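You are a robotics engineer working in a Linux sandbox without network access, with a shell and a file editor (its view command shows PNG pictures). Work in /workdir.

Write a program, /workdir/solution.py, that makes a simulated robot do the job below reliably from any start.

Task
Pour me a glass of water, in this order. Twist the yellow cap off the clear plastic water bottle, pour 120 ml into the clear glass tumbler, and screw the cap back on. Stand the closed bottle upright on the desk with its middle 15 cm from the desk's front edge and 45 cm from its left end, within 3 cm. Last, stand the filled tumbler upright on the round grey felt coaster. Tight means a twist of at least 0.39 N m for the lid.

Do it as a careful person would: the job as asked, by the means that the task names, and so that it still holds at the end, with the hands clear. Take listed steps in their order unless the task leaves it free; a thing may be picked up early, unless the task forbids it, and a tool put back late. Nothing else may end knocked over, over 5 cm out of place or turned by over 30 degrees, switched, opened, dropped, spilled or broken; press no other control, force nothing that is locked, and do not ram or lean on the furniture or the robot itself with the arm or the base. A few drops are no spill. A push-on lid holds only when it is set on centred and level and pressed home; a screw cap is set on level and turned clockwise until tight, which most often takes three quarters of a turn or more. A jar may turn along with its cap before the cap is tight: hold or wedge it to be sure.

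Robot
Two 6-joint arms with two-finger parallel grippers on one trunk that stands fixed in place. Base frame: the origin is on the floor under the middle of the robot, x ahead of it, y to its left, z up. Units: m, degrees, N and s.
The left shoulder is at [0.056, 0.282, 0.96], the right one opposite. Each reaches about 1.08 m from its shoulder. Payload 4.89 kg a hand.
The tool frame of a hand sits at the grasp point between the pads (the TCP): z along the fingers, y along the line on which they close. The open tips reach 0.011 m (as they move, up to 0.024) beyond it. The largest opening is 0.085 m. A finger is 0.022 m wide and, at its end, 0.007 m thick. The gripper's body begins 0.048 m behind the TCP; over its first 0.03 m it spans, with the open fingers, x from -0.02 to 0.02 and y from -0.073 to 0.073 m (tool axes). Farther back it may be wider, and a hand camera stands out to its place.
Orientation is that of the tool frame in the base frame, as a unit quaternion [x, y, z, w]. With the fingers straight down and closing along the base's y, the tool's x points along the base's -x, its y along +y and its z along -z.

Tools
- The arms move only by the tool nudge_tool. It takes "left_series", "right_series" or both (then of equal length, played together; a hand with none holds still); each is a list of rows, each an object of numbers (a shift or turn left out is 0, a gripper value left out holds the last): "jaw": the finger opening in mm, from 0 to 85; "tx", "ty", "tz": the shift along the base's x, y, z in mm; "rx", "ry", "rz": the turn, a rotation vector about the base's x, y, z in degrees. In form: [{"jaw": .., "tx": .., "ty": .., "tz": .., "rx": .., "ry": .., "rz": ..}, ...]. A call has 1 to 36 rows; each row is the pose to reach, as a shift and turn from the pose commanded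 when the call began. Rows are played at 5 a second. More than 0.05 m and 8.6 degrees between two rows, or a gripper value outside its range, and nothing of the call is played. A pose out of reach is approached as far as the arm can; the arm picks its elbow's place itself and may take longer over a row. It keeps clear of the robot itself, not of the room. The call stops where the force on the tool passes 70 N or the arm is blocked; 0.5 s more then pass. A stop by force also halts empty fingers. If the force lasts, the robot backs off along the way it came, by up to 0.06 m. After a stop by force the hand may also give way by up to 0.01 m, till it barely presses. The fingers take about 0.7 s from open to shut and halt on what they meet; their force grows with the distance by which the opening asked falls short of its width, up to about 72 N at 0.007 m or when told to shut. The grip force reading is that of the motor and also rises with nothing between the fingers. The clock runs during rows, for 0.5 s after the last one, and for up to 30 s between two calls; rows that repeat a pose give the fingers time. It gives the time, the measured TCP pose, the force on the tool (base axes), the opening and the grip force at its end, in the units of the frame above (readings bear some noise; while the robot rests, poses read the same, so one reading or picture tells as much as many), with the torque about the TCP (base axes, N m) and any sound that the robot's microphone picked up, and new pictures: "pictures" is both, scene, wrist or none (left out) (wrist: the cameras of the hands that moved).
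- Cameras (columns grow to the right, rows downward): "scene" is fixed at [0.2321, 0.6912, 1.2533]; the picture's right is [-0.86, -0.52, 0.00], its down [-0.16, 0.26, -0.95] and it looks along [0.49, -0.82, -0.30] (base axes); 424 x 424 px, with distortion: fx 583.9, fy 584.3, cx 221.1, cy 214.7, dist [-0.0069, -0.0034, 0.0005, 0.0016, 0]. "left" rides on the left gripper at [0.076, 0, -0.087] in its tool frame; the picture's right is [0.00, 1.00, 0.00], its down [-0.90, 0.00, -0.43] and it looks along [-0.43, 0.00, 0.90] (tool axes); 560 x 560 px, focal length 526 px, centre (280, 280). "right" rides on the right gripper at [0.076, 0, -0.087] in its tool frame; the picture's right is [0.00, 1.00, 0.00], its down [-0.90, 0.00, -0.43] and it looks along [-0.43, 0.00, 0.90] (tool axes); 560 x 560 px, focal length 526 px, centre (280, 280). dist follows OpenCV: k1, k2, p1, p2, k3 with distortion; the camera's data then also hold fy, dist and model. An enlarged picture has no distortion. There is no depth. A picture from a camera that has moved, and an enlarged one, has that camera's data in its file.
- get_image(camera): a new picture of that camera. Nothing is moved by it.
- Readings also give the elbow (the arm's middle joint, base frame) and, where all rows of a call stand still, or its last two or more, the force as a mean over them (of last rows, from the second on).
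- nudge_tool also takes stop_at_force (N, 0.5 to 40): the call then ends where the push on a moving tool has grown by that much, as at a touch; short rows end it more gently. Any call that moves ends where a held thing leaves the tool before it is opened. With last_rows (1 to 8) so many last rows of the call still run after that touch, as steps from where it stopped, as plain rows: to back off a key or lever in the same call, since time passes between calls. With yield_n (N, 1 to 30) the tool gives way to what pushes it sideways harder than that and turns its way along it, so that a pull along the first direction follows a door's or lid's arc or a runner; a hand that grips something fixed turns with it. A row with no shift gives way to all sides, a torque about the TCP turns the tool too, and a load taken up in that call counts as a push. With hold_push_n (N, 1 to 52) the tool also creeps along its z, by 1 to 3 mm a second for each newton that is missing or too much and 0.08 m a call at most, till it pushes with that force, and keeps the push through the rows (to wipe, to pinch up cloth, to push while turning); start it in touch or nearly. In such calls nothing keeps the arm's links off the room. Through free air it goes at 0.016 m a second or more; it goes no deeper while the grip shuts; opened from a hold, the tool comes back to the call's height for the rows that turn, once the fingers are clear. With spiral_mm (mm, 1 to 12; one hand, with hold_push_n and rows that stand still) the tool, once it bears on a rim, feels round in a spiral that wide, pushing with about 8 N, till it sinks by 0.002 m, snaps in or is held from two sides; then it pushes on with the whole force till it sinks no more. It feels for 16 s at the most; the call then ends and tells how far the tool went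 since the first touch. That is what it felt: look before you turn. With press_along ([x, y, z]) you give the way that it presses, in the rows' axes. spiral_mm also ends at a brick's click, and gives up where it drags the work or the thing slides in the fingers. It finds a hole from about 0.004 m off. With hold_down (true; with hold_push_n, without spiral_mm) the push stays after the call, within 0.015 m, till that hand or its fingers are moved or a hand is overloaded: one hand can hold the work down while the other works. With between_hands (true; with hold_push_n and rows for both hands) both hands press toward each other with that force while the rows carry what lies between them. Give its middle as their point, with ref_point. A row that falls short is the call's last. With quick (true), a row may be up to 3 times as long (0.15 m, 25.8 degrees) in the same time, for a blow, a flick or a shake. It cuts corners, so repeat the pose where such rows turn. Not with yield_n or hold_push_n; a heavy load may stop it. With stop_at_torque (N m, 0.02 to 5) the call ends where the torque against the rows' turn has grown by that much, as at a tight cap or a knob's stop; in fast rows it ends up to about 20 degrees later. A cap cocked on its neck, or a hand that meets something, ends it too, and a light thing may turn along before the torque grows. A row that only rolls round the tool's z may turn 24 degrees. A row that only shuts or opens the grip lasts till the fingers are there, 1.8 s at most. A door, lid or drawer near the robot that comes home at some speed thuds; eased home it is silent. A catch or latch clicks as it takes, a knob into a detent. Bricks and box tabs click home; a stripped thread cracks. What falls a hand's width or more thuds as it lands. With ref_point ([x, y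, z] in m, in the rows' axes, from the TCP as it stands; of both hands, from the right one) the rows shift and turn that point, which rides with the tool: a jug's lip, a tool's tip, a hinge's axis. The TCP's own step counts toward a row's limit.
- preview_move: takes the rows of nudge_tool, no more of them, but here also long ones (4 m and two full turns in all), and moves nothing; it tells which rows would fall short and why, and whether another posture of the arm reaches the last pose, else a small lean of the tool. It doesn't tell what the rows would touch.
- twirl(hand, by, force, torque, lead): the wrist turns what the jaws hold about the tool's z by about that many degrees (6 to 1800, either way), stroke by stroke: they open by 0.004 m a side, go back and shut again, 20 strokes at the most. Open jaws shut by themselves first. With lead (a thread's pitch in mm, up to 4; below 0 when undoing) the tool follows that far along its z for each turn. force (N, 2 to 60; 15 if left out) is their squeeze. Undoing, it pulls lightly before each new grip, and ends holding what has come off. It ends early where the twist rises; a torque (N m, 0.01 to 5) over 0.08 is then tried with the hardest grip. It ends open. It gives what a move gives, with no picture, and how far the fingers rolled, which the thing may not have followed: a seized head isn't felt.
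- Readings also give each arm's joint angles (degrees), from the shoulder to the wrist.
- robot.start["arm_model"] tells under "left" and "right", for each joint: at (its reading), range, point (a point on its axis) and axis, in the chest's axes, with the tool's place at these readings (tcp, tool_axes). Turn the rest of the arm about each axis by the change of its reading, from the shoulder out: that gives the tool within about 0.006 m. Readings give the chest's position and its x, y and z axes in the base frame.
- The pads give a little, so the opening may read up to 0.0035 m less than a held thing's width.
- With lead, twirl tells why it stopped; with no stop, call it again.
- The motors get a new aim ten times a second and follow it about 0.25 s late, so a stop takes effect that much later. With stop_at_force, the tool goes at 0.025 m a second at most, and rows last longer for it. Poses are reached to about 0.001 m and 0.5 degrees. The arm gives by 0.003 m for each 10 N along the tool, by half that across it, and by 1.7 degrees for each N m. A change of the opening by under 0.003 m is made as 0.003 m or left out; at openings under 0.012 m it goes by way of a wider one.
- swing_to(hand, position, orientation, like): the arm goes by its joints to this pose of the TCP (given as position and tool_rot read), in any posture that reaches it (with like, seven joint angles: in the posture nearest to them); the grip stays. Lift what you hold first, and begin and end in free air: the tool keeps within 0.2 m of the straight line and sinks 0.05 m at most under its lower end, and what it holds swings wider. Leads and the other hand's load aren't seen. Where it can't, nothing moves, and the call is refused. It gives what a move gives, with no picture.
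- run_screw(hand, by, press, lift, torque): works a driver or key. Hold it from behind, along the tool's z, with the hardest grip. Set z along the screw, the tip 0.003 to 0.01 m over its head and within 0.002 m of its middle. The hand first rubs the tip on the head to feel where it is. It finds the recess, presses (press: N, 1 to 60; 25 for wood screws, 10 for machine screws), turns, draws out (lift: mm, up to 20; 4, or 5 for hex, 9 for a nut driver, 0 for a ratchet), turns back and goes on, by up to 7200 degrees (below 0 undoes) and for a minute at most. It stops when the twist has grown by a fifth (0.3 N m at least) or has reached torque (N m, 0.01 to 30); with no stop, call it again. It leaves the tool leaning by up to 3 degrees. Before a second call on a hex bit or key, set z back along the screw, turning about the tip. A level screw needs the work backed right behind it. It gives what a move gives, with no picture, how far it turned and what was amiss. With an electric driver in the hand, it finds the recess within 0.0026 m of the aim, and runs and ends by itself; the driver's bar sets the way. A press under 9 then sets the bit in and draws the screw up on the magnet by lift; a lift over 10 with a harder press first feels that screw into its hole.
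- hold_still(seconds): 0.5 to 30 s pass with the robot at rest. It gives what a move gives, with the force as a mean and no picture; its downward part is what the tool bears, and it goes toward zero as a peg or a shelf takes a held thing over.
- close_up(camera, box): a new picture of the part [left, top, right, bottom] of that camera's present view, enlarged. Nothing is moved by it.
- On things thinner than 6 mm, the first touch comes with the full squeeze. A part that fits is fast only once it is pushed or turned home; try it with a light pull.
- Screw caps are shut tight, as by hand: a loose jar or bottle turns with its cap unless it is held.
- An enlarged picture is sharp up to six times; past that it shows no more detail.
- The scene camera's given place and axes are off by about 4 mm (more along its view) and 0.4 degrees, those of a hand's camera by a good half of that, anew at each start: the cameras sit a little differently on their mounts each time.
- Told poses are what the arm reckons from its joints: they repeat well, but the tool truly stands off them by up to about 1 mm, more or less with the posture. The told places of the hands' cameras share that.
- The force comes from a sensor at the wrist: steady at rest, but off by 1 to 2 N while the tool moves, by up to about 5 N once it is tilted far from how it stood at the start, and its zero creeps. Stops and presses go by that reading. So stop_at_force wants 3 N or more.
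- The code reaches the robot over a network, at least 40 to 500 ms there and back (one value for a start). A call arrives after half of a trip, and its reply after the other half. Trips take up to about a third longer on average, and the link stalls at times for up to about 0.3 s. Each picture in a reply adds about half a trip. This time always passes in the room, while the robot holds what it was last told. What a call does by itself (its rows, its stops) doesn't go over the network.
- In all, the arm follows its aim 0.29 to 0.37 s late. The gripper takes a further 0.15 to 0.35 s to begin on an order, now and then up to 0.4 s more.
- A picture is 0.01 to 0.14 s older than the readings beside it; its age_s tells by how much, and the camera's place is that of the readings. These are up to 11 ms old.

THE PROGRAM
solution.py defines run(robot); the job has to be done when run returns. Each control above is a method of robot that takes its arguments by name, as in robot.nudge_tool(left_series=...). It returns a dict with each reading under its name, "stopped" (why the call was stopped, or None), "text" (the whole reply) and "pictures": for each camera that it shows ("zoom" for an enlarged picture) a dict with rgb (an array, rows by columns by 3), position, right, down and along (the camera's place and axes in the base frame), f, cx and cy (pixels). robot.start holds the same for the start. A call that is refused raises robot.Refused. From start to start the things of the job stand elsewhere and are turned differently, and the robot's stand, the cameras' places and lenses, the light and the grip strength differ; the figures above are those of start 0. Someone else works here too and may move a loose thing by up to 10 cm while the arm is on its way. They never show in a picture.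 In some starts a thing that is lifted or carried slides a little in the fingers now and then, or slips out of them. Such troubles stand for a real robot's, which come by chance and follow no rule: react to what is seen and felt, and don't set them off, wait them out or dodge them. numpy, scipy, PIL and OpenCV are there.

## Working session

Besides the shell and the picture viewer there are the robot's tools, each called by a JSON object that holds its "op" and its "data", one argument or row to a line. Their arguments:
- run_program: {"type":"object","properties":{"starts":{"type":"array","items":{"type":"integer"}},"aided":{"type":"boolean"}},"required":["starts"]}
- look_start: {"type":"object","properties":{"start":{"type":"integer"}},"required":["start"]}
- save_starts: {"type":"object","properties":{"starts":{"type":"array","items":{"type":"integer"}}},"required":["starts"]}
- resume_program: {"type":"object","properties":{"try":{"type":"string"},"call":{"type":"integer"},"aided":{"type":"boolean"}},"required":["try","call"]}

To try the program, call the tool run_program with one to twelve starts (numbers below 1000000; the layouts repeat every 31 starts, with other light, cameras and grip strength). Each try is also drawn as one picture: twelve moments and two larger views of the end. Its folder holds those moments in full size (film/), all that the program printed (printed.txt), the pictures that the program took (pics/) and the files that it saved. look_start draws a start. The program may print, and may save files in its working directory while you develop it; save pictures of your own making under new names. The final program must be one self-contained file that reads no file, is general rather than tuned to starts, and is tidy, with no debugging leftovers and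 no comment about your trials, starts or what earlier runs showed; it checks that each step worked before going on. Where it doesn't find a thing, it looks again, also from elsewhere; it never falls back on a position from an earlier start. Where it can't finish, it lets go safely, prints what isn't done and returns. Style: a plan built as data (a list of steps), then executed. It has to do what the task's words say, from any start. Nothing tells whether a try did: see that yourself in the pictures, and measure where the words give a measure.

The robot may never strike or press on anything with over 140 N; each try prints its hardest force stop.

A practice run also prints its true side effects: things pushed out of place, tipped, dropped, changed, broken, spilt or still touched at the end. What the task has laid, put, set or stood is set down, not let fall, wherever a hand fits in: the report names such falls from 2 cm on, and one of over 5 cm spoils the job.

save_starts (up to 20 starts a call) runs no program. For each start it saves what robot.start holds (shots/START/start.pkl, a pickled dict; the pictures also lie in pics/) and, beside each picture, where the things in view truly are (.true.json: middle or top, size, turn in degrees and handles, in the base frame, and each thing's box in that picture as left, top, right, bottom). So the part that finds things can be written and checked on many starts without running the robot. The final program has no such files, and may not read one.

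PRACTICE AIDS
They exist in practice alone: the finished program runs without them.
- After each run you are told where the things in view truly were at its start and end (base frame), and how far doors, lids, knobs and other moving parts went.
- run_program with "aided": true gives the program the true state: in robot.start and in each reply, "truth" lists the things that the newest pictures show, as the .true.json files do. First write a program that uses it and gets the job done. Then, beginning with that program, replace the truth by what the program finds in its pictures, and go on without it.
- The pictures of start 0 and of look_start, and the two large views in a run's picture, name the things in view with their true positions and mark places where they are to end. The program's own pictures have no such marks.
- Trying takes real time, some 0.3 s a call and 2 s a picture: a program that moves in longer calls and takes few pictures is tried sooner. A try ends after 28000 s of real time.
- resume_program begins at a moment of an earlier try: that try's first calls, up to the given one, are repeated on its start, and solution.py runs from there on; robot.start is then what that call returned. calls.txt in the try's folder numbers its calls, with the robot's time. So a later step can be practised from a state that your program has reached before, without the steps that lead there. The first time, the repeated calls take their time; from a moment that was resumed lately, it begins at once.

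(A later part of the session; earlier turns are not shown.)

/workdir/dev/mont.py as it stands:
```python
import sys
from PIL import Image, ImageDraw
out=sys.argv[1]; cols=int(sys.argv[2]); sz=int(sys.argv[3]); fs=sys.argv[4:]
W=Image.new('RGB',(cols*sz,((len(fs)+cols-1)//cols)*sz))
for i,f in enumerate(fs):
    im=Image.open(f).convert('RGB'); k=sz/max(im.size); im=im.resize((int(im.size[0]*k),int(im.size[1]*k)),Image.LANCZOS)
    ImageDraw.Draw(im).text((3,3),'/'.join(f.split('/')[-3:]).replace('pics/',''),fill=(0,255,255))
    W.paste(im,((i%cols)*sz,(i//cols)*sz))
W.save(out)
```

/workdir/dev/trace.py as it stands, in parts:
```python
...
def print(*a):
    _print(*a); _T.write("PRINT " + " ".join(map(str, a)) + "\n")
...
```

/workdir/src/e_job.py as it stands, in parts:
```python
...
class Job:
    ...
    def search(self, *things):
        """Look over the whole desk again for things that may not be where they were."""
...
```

View /workdir/pics/m1.png

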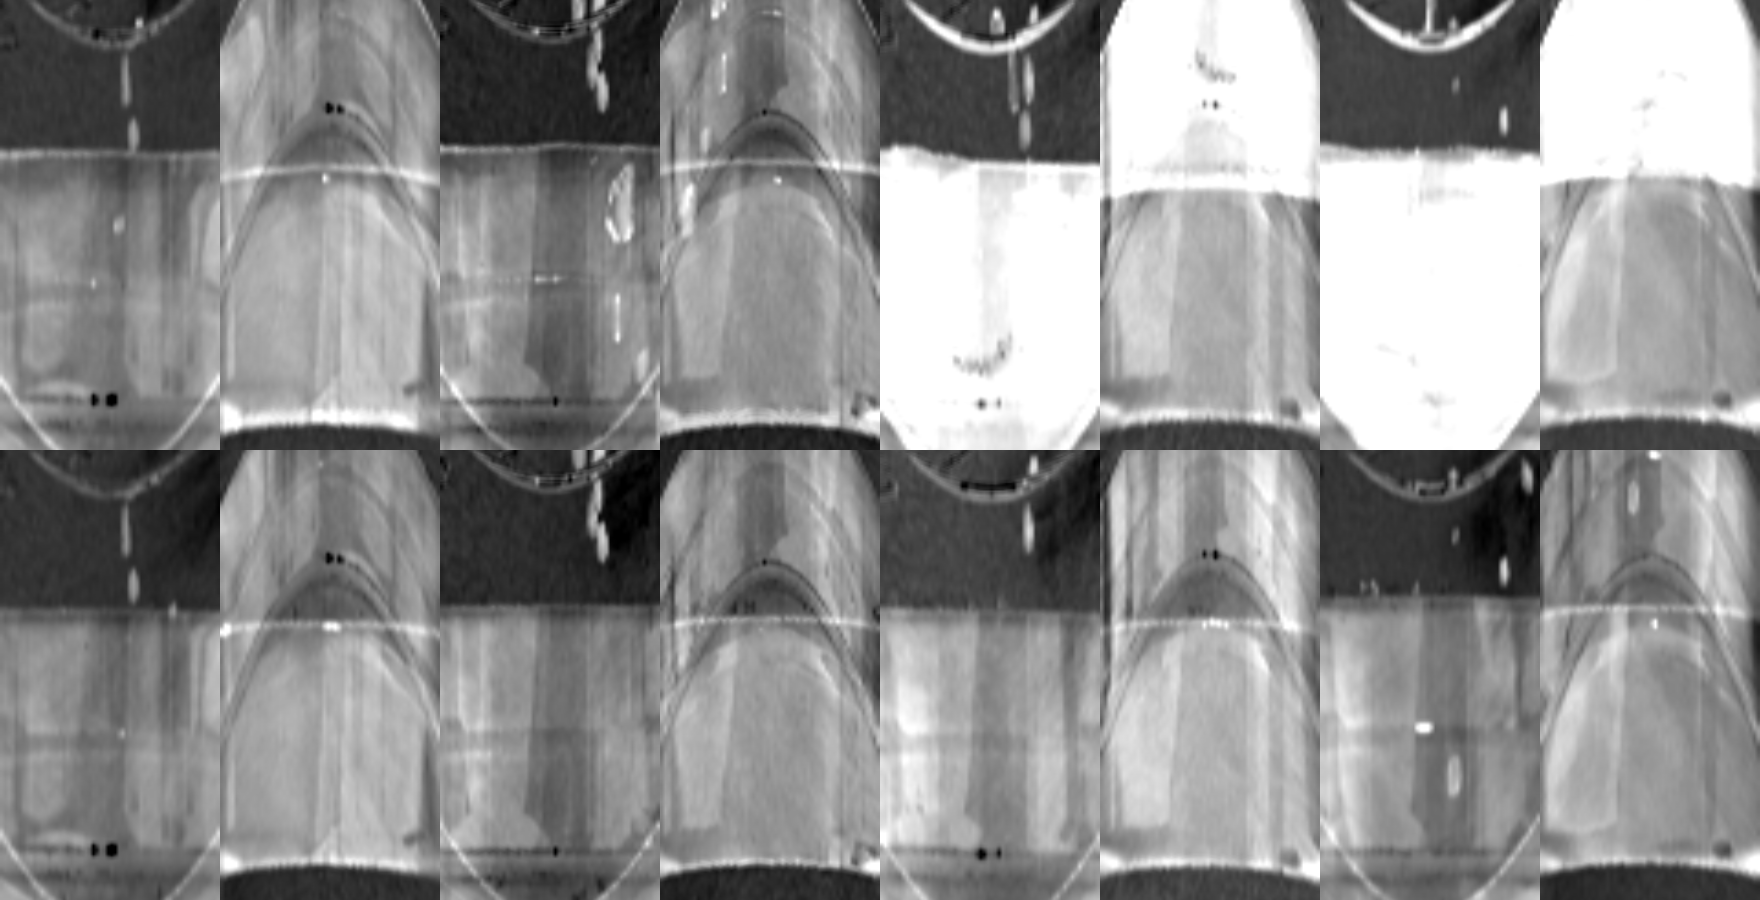

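```bash
cd /workdir; ls runs/014_start13 runs/014_start13/film; for s in 12 13 24; do tail -14 runs/014_start$s/trace.txt | cut -c1-200; done; python3 dev/mont.py pics/m1.png 3 600 $(for s in 12 13 24; do ls runs/014_start$s/film/* | tail -1; done)
```

```text
runs/014_start13:
calls.txt
film
film.png
pics
printed.txt
solution.py
trace.txt

runs/014_start13/film:
00_0s.png
01_17s.png
02_40s.png
03_58s.png
04_78s.png
05_98s.png
06_120s.png
07_155s.png
08_186s.png
09_224s.png
10_284s.png
11_336s.png
206 t=295.2 [1167] nudge  r n=8  p=[0.7857, -0.3818, 1.0808] j6=-9.7 w=0.0776 F=[-0.4, 0.0, -3.7] M=[0.0, -0.06, 0.03]
207 t=296.7 [1172] nudge  r n=4  p=[0.7197, -0.2996, 1.0806] j6=-0.9 w=0.0776 F=[0.4, 0.1, -3.2] M=[-0.01, 0.05, 0.01]
208 t=300.3 [1191] nudge  r n=14  p=[0.7203, -0.3006, 1.0807] j6=-69.9 w=0.0776 F=[-0.5, 1.4, -2.8] M=[0.02, 0.1, -0.13]
209 t=303.8 [1248] nudge  r n=14  p=[0.7201, -0.2995, 1.0816] j6=-160.6 w=0.0776 F=[0.1, 0.8, -1.7] M=[0.0, 0.13, -0.08]
210 t=310.4 [1269] hold_ {'seconds': 6} L[7.48, 1.11, 2.93] R[-0.06, 0.98, -1.75]
211 t=314.4 [1278] nudge  r n=16  p=[0.7195, -0.3002, 1.081] j6=-66.2 w=0.0776 F=[-0.1, 0.3, -2.0] M=[0.03, 0.06, 0.0]
212 t=318.1 [1286] nudge  r n=15  p=[0.7858, -0.3816, 1.0805] j6=-9.6 w=0.0776 F=[-0.4, 0.9, -2.1] M=[-0.09, 0.0, -0.07]
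213 t=320.3 [1301] nudge  r n=7  p=[0.7852, -0.3821, 0.8404] j6=-9.4 w=0.0771 F=[-0.3, 0.8, -2.2] M=[-0.08, 0.01, -0.05]
214 t=322.7 [1309] nudge {'stop_at_force': 3.0} r n=11  p=[0.7856, -0.3822, 0.8211] j6=-9.4 w=0.0771 F=[-0.6, 0.4, -0.9] M=[-0.09, 0.04, -0.04] STOP stopped in row 9 (right hand): the force on the too
   # set down 0.0001
215 t=324.2 [1313] nudge  r n=2 85.0 p=[0.7856, -0.3821, 0.8211] j6=-9.4 w=0.0851 F=[-0.6, 0.8, 1.2] M=[-0.09, 0.02, -0.05]
216 t=327.6 [1320] nudge  r n=13  p=[0.6545, -0.389, 1.0605] j6=-14.5 w=0.0851 F=[0.4, -0.4, 0.5] M=[0.06, 0.06, 0.03]
217 t=329.6 [1326] nudge  r n=6  p=[0.5001, -0.3296, 1.1494] j6=-5.9 w=0.0851 F=[0.6, -0.4, 0.0] M=[0.07, 0.09, -0.02]
PRINT Done.
190 t=300.6 [1165] nudge  r n=8  p=[0.8022, -0.3249, 1.0805] j6=-9.4 w=0.078 F=[-2.4, 0.0, -4.6] M=[0.1, -0.31, -0.11]
191 t=302.2 [1169] nudge  r n=4  p=[0.7201, -0.3005, 1.0805] j6=-1.0 w=0.078 F=[-2.3, -0.2, -4.6] M=[0.09, -0.3, -0.07]
192 t=305.9 [1185] nudge  r n=14  p=[0.721, -0.2999, 1.0811] j6=-70.1 w=0.078 F=[-3.0, 0.4, -4.0] M=[0.13, -0.1, -0.17]
193 t=309.6 [1223] nudge  r n=14  p=[0.7197, -0.2999, 1.0807] j6=-160.4 w=0.078 F=[-2.9, 0.4, -2.6] M=[0.08, -0.03, -0.17]
194 t=316.2 [1243] hold_ {'seconds': 6} L[1.57, -0.64, 0.41] R[-3.04, 0.41, -2.8]
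195 t=320.3 [1254] nudge  r n=16  p=[0.7197, -0.3, 1.08] j6=-66.2 w=0.078 F=[-2.5, 0.1, -3.6] M=[0.12, -0.25, -0.11]
196 t=324.2 [1273] nudge  r n=15  p=[0.8024, -0.325, 1.0805] j6=-8.8 w=0.078 F=[-3.3, -0.5, -3.5] M=[0.1, -0.39, -0.08]
197 t=326.4 [1277] nudge  r n=7  p=[0.8014, -0.3248, 0.8405] j6=-9.1 w=0.078 F=[-2.1, -0.2, -3.2] M=[0.1, -0.25, -0.06]
198 t=329.0 [1283] nudge {'stop_at_force': 3.0} r n=11  p=[0.802, -0.3252, 0.8212] j6=-9.3 w=0.078 F=[-2.3, 0.3, -2.8] M=[0.04, -0.26, -0.13] STOP stopped in row 9 (right hand): the force on the tool 
   # set down 0.0002
199 t=330.4 [1285] nudge  r n=2 85.0 p=[0.8021, -0.3252, 0.8213] j6=-9.3 w=0.0853 F=[-2.2, 0.2, -0.7] M=[0.06, -0.29, -0.11]
200 t=333.9 [1292] nudge  r n=13  p=[0.6721, -0.3413, 1.0603] j6=-13.3 w=0.0853 F=[-0.6, -0.4, -0.7] M=[0.08, -0.1, -0.02]
201 t=336.0 [1297] nudge  r n=6  p=[0.5008, -0.3304, 1.1492] j6=-5.6 w=0.0853 F=[0.4, 0.6, -0.6] M=[-0.08, 0.05, 0.02]
PRINT Done.
211 t=318.0 [1205] nudge  r n=4  p=[0.7205, -0.2991, 1.0807] j6=-1.3 w=0.0767 F=[-1.1, 1.2, -3.2] M=[-0.14, 0.01, -0.17]
212 t=321.6 [1225] nudge  r n=14  p=[0.72, -0.3001, 1.0812] j6=-69.8 w=0.0767 F=[-0.2, 0.8, -2.1] M=[-0.02, 0.32, -0.18]
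213 t=325.1 [1284] nudge  r n=14  p=[0.7203, -0.3003, 1.0811] j6=-160.7 w=0.0767 F=[-1.5, 1.1, -1.5] M=[-0.08, 0.22, -0.22]
214 t=331.8 [1301] hold_ {'seconds': 6} L[-0.94, 0.3, 0.44] R[-1.42, 0.97, -1.49]
215 t=335.8 [1311] nudge  r n=16  p=[0.7198, -0.3003, 1.0815] j6=-66.3 w=0.0767 F=[-0.7, 0.8, -1.4] M=[-0.04, 0.18, -0.16]
216 t=339.5 [1319] nudge  r n=15  p=[0.7316, -0.2184, 1.0814] j6=-9.6 w=0.0767 F=[-0.9, 0.9, -1.5] M=[-0.18, 0.05, -0.15]
217 t=341.6 [1335] nudge  r n=7  p=[0.7323, -0.219, 0.8406] j6=-10.2 w=0.0767 F=[-0.9, 0.8, -1.2] M=[-0.18, 0.07, -0.13]
218 t=344.0 [1343] nudge {'stop_at_force': 3.0} r n=11  p=[0.7328, -0.2193, 0.8226] j6=-9.8 w=0.0767 F=[0.0, 0.2, -1.0] M=[-0.14, 0.07, -0.06] STOP stopped in row 9 (right hand): the force on the tool
219 t=345.1 [1346] nudge {'stop_at_force': 3.0} r n=5  p=[0.7326, -0.2189, 0.8225] j6=-10.2 w=0.0767 F=[-0.4, 0.6, 0.1] M=[-0.24, 0.06, -0.15] STOP stopped in row 3 (right hand): the force on the tool
   # set down 0.0015
220 t=346.7 [1349] nudge  r n=2 85.0 p=[0.7326, -0.2188, 0.8226] j6=-10.2 w=0.0853 F=[-0.7, 0.8, 1.6] M=[-0.18, 0.11, -0.13]
221 t=350.0 [1356] nudge  r n=13  p=[0.607, -0.2558, 1.06] j6=-14.7 w=0.0853 F=[-0.8, 0.5, 0.3] M=[-0.08, -0.1, -0.05]
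222 t=352.0 [1361] nudge  r n=6  p=[0.5002, -0.3308, 1.1495] j6=-6.2 w=0.0853 F=[0.0, 0.2, -0.4] M=[-0.01, 0.02, -0.01]
PRINT Done.
```

View /workdir/pics/m1.png

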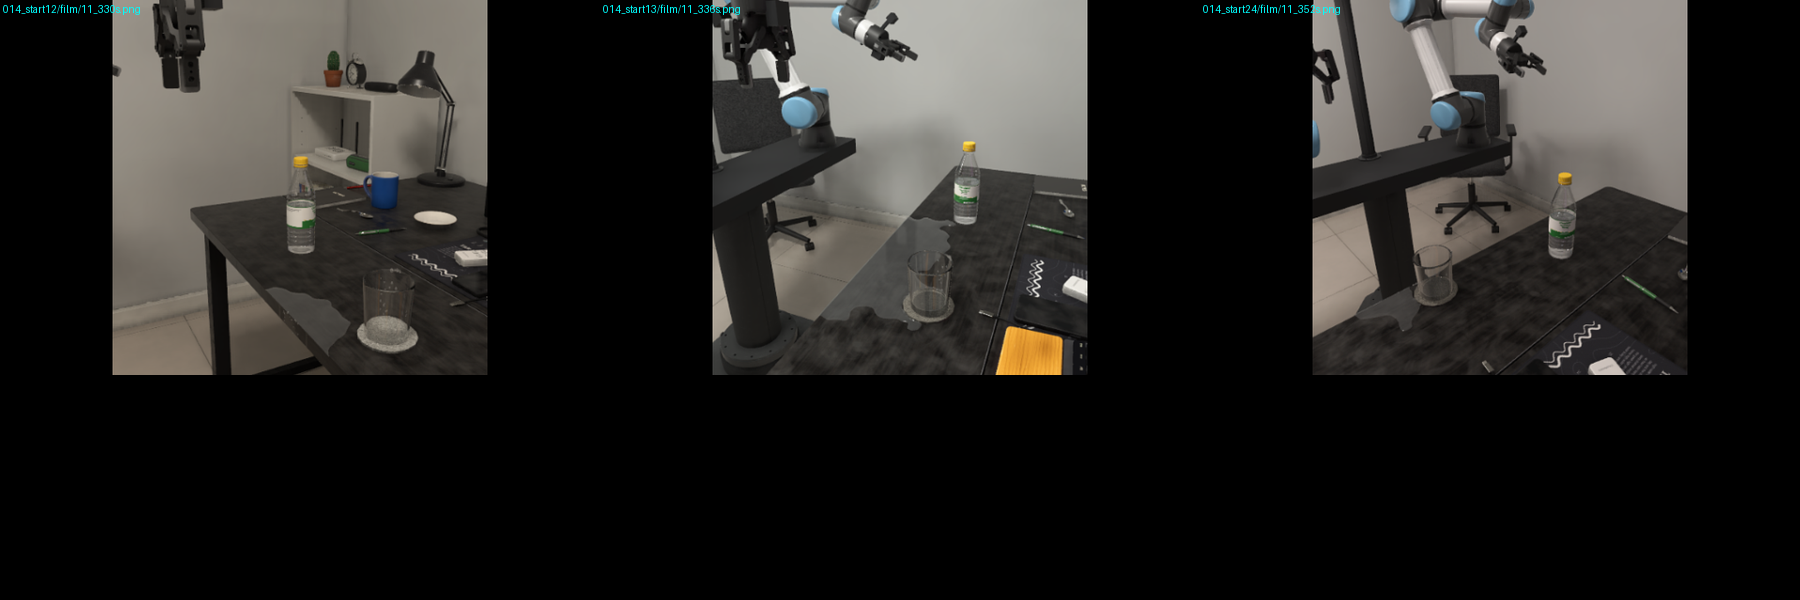

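```bash
cd /workdir; python3 - <<'E'
import cv2,numpy as np,glob
out=[]
for s,(x,y) in ((12,(387,310)),(13,(930-600,285)),(24,(1435-1200,275))):
    im=cv2.imread(sorted(glob.glob(f'runs/014_start{s}/film/*'))[-1]); k=im.shape[0]/375
    cx,cy=int((x-112)*k),int(y*k); h=int(50*k)
    out.append(cv2.resize(im[cy-h:cy+h,cx-h:cx+h],(560,560),interpolation=cv2.INTER_CUBIC))
cv2.imwrite('pics/m1.png',np.clip(np.hstack(out).astype(float)*1.6,0,255).astype(np.uint8))
E
```

```text
(no output)
```

View /workdir/pics/m1.png

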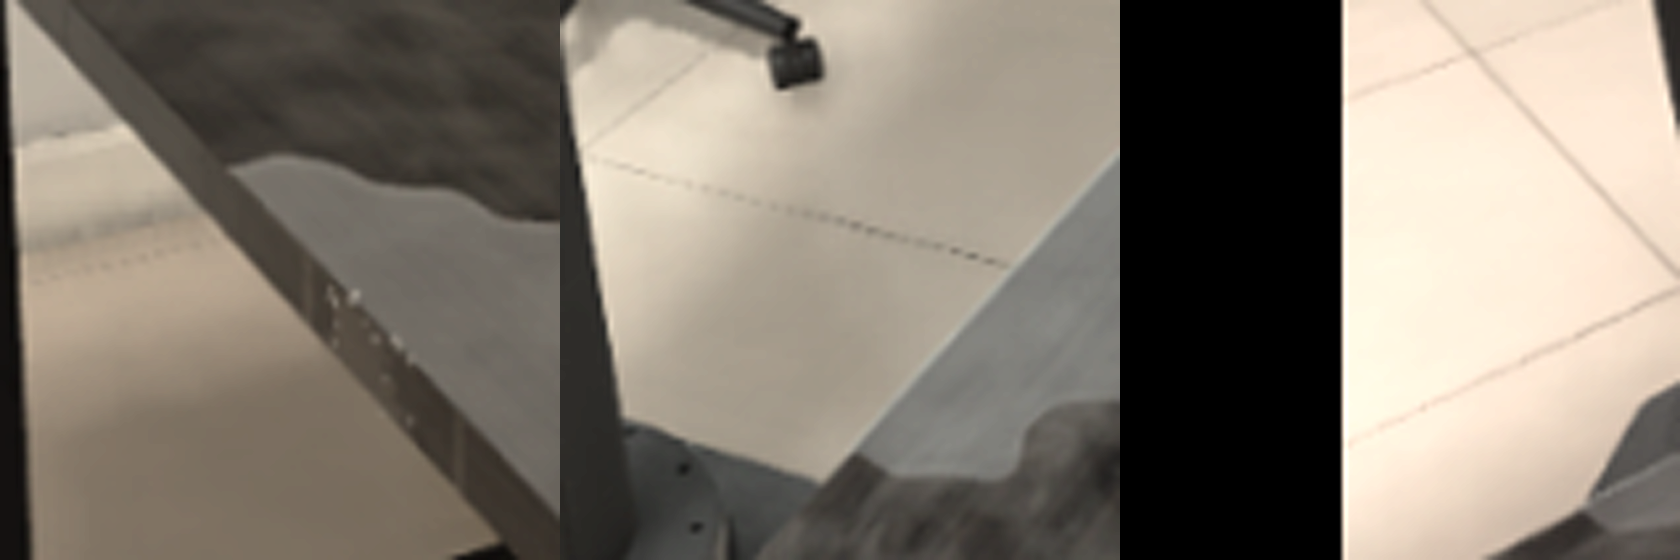

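```bash
cd /workdir; python3 - <<'E'
import cv2,numpy as np,glob
out=[]
for s,(x,y) in ((12,(387,310)),(13,(930-600,285)),(24,(1435-1200,275))):
    im=cv2.imread(sorted(glob.glob(f'runs/014_start{s}/film/*'))[-1]); k=im.shape[0]/375; print(im.shape)
    cx,cy=int(x*k),int(y*k); h=int(50*k)
    out.append(cv2.resize(im[cy-h:cy+h,cx-h:cx+h],(560,560),interpolation=cv2.INTER_CUBIC))
cv2.imwrite('pics/m1.png',np.clip(np.hstack(out).astype(float)*1.6,0,255).astype(np.uint8))
E
```

```text
(400, 640, 3)
(400, 640, 3)
(400, 640, 3)
```

View /workdir/pics/m1.png

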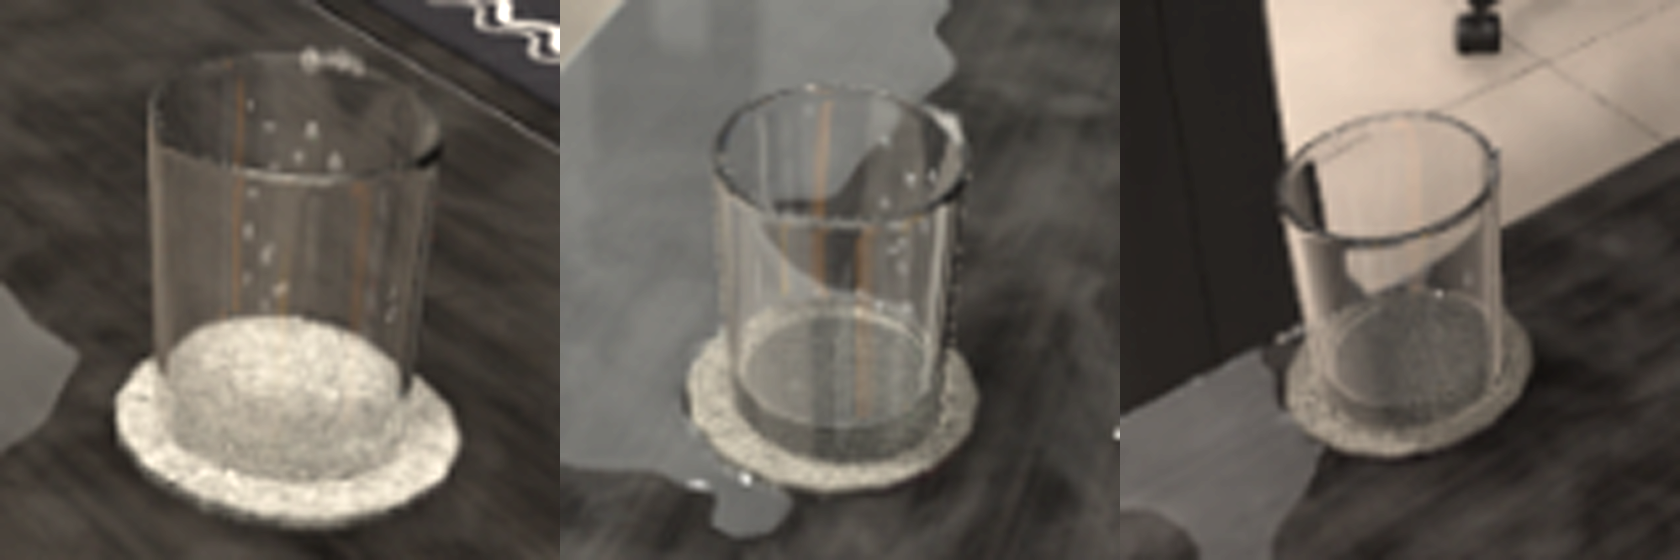

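```bash
cd /workdir; grep -n -B22 -A14 "set down 0.0199" runs/014_start17/trace.txt | grep -v "# glass\|# found" | cut -c1-250; echo ......;  grep -n -B12 -A10 "set down 0.0212" runs/014_start17/trace.txt | grep -v "# glass\|# found" | cut -c1-250; grep -h "set down" runs/01[0-4]*/trace.txt | awk '{print $4}' | sort -n | tr '\n' ' '
```

```text
19-   # shift left (-0.0014 0.0002 0.0026)
20-   # shift right (0.0007 -0.0003 0.0023)
21-   # desk (0.6790 0.4980)
26-   # plan ((l:bottle (((0.7302 0.0840) -26.6227) ((0.7340 0.2200) -16.5275))) (r:tumbler (((0.8890 0.1635) 35.1402) ((0.8390 -0.1400) 19.7702))) (l:bottle (((0.7340 0.2200) -16.5275) ((0.7690 -0.0200) -31.8234))))
27-15 t=26.3 [47] nudge  l n=7  p=[0.5778, 0.1602, 1.0599] j6=-5.9 w=0.0853 F=[-2.8, -1.1, 2.0] M=[0.21, 0.14, 0.34]
28-16 t=None [49] get_i {'camera': 'left'}
30-17 t=28.4 [52] nudge  l n=6  p=[0.6582, 0.1187, 0.9] j6=0.0 w=0.0853 F=[-3.1, -1.2, 2.1] M=[0.21, 0.27, 0.36]
31-18 t=None [53] get_i {'camera': 'left'}
33-19 t=29.8 [55] nudge  l n=3  p=[0.7298, 0.0837, 0.9] j6=0.0 w=0.0853 F=[-3.3, -1.4, 1.4] M=[0.16, 0.18, 0.4]
34-20 t=None [56] get_i {'camera': 'left'}
36-21 t=33.3 [60] nudge {'stop_at_force': 6.0} l n=13  p=[0.7293, 0.0832, 0.8403] j6=0.0 w=0.0853 F=[-3.1, -2.0, 1.7] M=[0.19, 0.22, 0.47]
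37-22 t=35.9 [65] nudge  l n=2 55.7 p=[0.7294, 0.0835, 0.8404] j6=0.1 w=0.0633 F=[-3.0, -1.5, 2.0] M=[0.17, 0.25, 0.46]
38-23 t=38.8 [71] nudge  l n=11  p=[0.7338, 0.219, 0.8604] j6=0.1 w=0.064 F=[-3.5, -2.8, 1.6] M=[0.13, 0.27, 0.39]
39-24 t=39.9 [74] nudge {'stop_at_force': 3.0} l n=11  p=[0.7334, 0.2188, 0.8599] j6=0.0 w=0.0635 F=[-3.3, -2.1, -1.0] M=[0.13, 0.24, 0.33] STOP stopped in row 2 (left hand): the force on the tool changed by as much as was asked; the commanded pose n
40-25 t=40.9 [76] nudge {'stop_at_force': 3.0} l n=11  p=[0.7339, 0.2192, 0.8599] j6=0.0 w=0.0635 F=[-3.0, -2.1, -1.8] M=[0.15, 0.23, 0.37] STOP stopped in row 2 (left hand): the force on the tool changed by as much as was asked; the commanded pose n
41:   # set down 0.0199
42-   # plan ((r:tumbler (((0.8890 0.1635) 35.1402) ((0.8390 -0.1400) 19.7702))) (l:bottle (((0.7340 0.2200) -16.5275) ((0.7690 -0.0200) -31.8234))))
43-26 t=42.6 [79] nudge  l n=2 85.0 p=[0.7339, 0.2192, 0.8599] j6=0.0 w=0.0853 F=[-3.5, -1.6, 1.2] M=[0.11, 0.19, 0.36]
44-27 t=45.9 [83] nudge  l n=13  p=[0.5706, 0.2679, 1.0599] j6=-7.4 w=0.0853 F=[-2.7, -1.5, 1.1] M=[0.16, 0.05, 0.3]
45-28 t=47.7 [86] nudge  l n=5  p=[0.4997, 0.3298, 1.1501] j6=-10.0 w=0.0853 F=[-2.2, -1.2, 0.7] M=[0.13, -0.04, 0.17]
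46-29 t=51.2 [90] nudge  r n=14  p=[0.7822, 0.0882, 1.0599] j6=-8.8 w=0.0853 F=[0.5, 0.7, -0.2] M=[-0.09, 0.03, -0.01]
47-30 t=None [92] get_i {'camera': 'right'}
48-      T water bottle [0.736, 0.215, 0.856] tilt 0 yaw 49.0 z [0.75, 0.963]
49-      T lid [0.736, 0.215, 0.96] tilt 0 yaw 49.0 z [0.953, 0.966]
52-31 t=53.3 [95] nudge  r n=6  p=[0.8052, 0.107, 0.9002] j6=-8.0 w=0.0853 F=[0.9, 1.6, 0.4] M=[-0.18, 0.2, -0.02]
53-32 t=None [96] get_i {'camera': 'right'}
......
53-32 t=None [96] get_i {'camera': 'right'}
56-33 t=55.0 [99] nudge  r n=4  p=[0.8268, 0.1211, 0.8198] j6=-7.1 w=0.0853 F=[1.2, 2.4, 0.5] M=[-0.23, 0.19, -0.09]
57-34 t=None [100] get_i {'camera': 'right'}
60-35 t=59.1 [104] nudge {'stop_at_force': 6.0} r n=15  p=[0.8866, 0.1643, 0.8166] j6=-5.8 w=0.0853 F=[1.4, 2.3, -0.2] M=[-0.19, 0.17, -0.1]
61-36 t=61.5 [110] nudge  r n=2 69.7 p=[0.8867, 0.1641, 0.817] j6=-5.9 w=0.0767 F=[1.9, 2.5, 2.8] M=[-0.21, 0.17, -0.13]
62-37 t=66.5 [121] nudge  r n=21  p=[0.8392, -0.1399, 0.8374] j6=-8.3 w=0.078 F=[2.3, 5.0, 2.8] M=[-0.23, 0.15, -0.19]
63-38 t=67.5 [124] nudge {'stop_at_force': 3.0} r n=12  p=[0.8392, -0.1401, 0.8374] j6=-7.9 w=0.078 F=[2.2, 3.5, 2.3] M=[-0.29, 0.24, -0.16] STOP stopped in row 3 (right hand): the force on the tool changed by as much as was asked; the commanded pose
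64-39 t=68.7 [127] nudge {'stop_at_force': 3.0} r n=12  p=[0.8393, -0.1396, 0.8372] j6=-8.1 w=0.078 F=[1.6, 3.2, 1.3] M=[-0.26, 0.21, -0.16] STOP stopped in row 3 (right hand): the force on the tool changed by as much as was asked; the commanded pose
65:   # set down 0.0212
66-   # plan ((l:bottle (((0.7340 0.2200) -16.5275) ((0.7690 -0.0200) -31.8234))))
67-40 t=70.2 [130] nudge  r n=2 85.0 p=[0.8394, -0.1396, 0.8373] j6=-7.9 w=0.0853 F=[1.4, 3.5, 0.3] M=[-0.31, 0.29, -0.21]
68-41 t=73.5 [135] nudge  r n=13  p=[0.7169, -0.1835, 1.0603] j6=-11.7 w=0.0853 F=[1.3, 0.5, 0.7] M=[-0.04, 0.25, 0.0]
69-42 t=75.8 [139] nudge  r n=8  p=[0.5003, -0.3301, 1.1497] j6=-6.0 w=0.0853 F=[0.2, 0.2, 0.0] M=[-0.04, 0.05, 0.0]
70-43 t=77.6 [142] nudge  l n=5  p=[0.5706, 0.2686, 1.0598] j6=-7.6 w=0.0853 F=[-3.2, -1.4, 1.7] M=[0.17, 0.13, 0.32]
71-44 t=None [143] get_i {'camera': 'left'}
72-      T tumbler [0.837, -0.137, 0.796] tilt 0 yaw 75.0 z [0.75, 0.842]
74-45 t=79.6 [146] nudge  l n=6  p=[0.6595, 0.2358, 0.9004] j6=0.1 w=0.0853 F=[-4.0, -1.3, 2.0] M=[0.14, 0.26, 0.37]
75-46 t=None [148] get_i {'camera': 'left'}
-0.0034 -0.0004 -0.0003 -0.0003 -0.0003 -0.0003 -0.0002 -0.0002 -0.0002 -0.0002 -0.0002 -0.0001 -0.0001 -0.0001 -0.0001 -0.0001 -0.0001 0.0000 0.0000 0.0000 0.0000 0.0000 0.0000 0.0001 0.0001 0.0001 0.0001 0.0001 0.0001 0.0001 0.0002 0.0002 0.0002 0.0002 0.0002 0.0003 0.0003 0.0003 0.0004 0.0004 0.0004 0.0004 0.0005 0.0005 0.0005 0.0005 0.0005 0.0005 0.0005 0.0005 0.0006 0.0006 0.0006 0.0006 0.0007 0.0007 0.0008 0.0009 0.0010 0.0015 0.0015 0.0016 0.0041 0.0043 0.0048 0.0051 0.0052 0.0053 0.0053 0.0054 0.0054 0.0055 0.0055 0.0058 0.0198 0.0199 0.0212 
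```

```bash
cd /workdir; python3 - <<'E'
import re,glob
for f in sorted(glob.glob('runs/01[0124]_*/trace.txt')):
    L=[l for l in open(f)]
    tare={};out=[];last={}
    for l in L:
        m=re.search(r' ([lr]) n=(\d+) ([\d.]*) p=\[(.*?)\].*? w=([\d.]+) F=\[(.*?)\]',l)
        if m:
            h=m[1];F=[float(x) for x in m[6].split(',')];z=float(m[4].split(',')[2])
            if m[3] in('55.7','69.7','69.3'): tare[h]=last[h][2]
            if 'stop_at_force\': 3.0' in l and h in tare and not prev_feel: out.append(f"{h}{tare[h]-last[h][2]:.1f}")
            prev_feel='stop_at_force\': 3.0' in l
            last[h]=F
        if '# set down' in l and out: out[-1]+=f"({float(l.split()[3])*1000:.0f})"
    print(f[5:17],' '.join(out))
E
```

```text
010_start0/t 
010_start1/t 
010_start13/ 
010_start24/ 
011_start0/t 
011_start1/t 
011_start2/t 
011_start3/t 
012_start4/t 
012_start5/t 
012_start6/t 
012_start7/t 
014_start12/ r2.6(0) l5.4(-0) l3.3(0) l3.5(0) r4.4(1) r3.0(0)
014_start13/ r2.9(0) l5.1(-0) l4.4(-0) l4.5(0) r3.8(0) r2.6(0)
014_start17/ l0.1(20) r-3.0(21) l4.7(0) l4.2(0) l3.5(0) r3.1(1)
014_start24/ l4.7(-0) l3.4(1) l5.3(-0) l4.5(-0) l4.1(-0) r3.3(0) r2.8(2)
```

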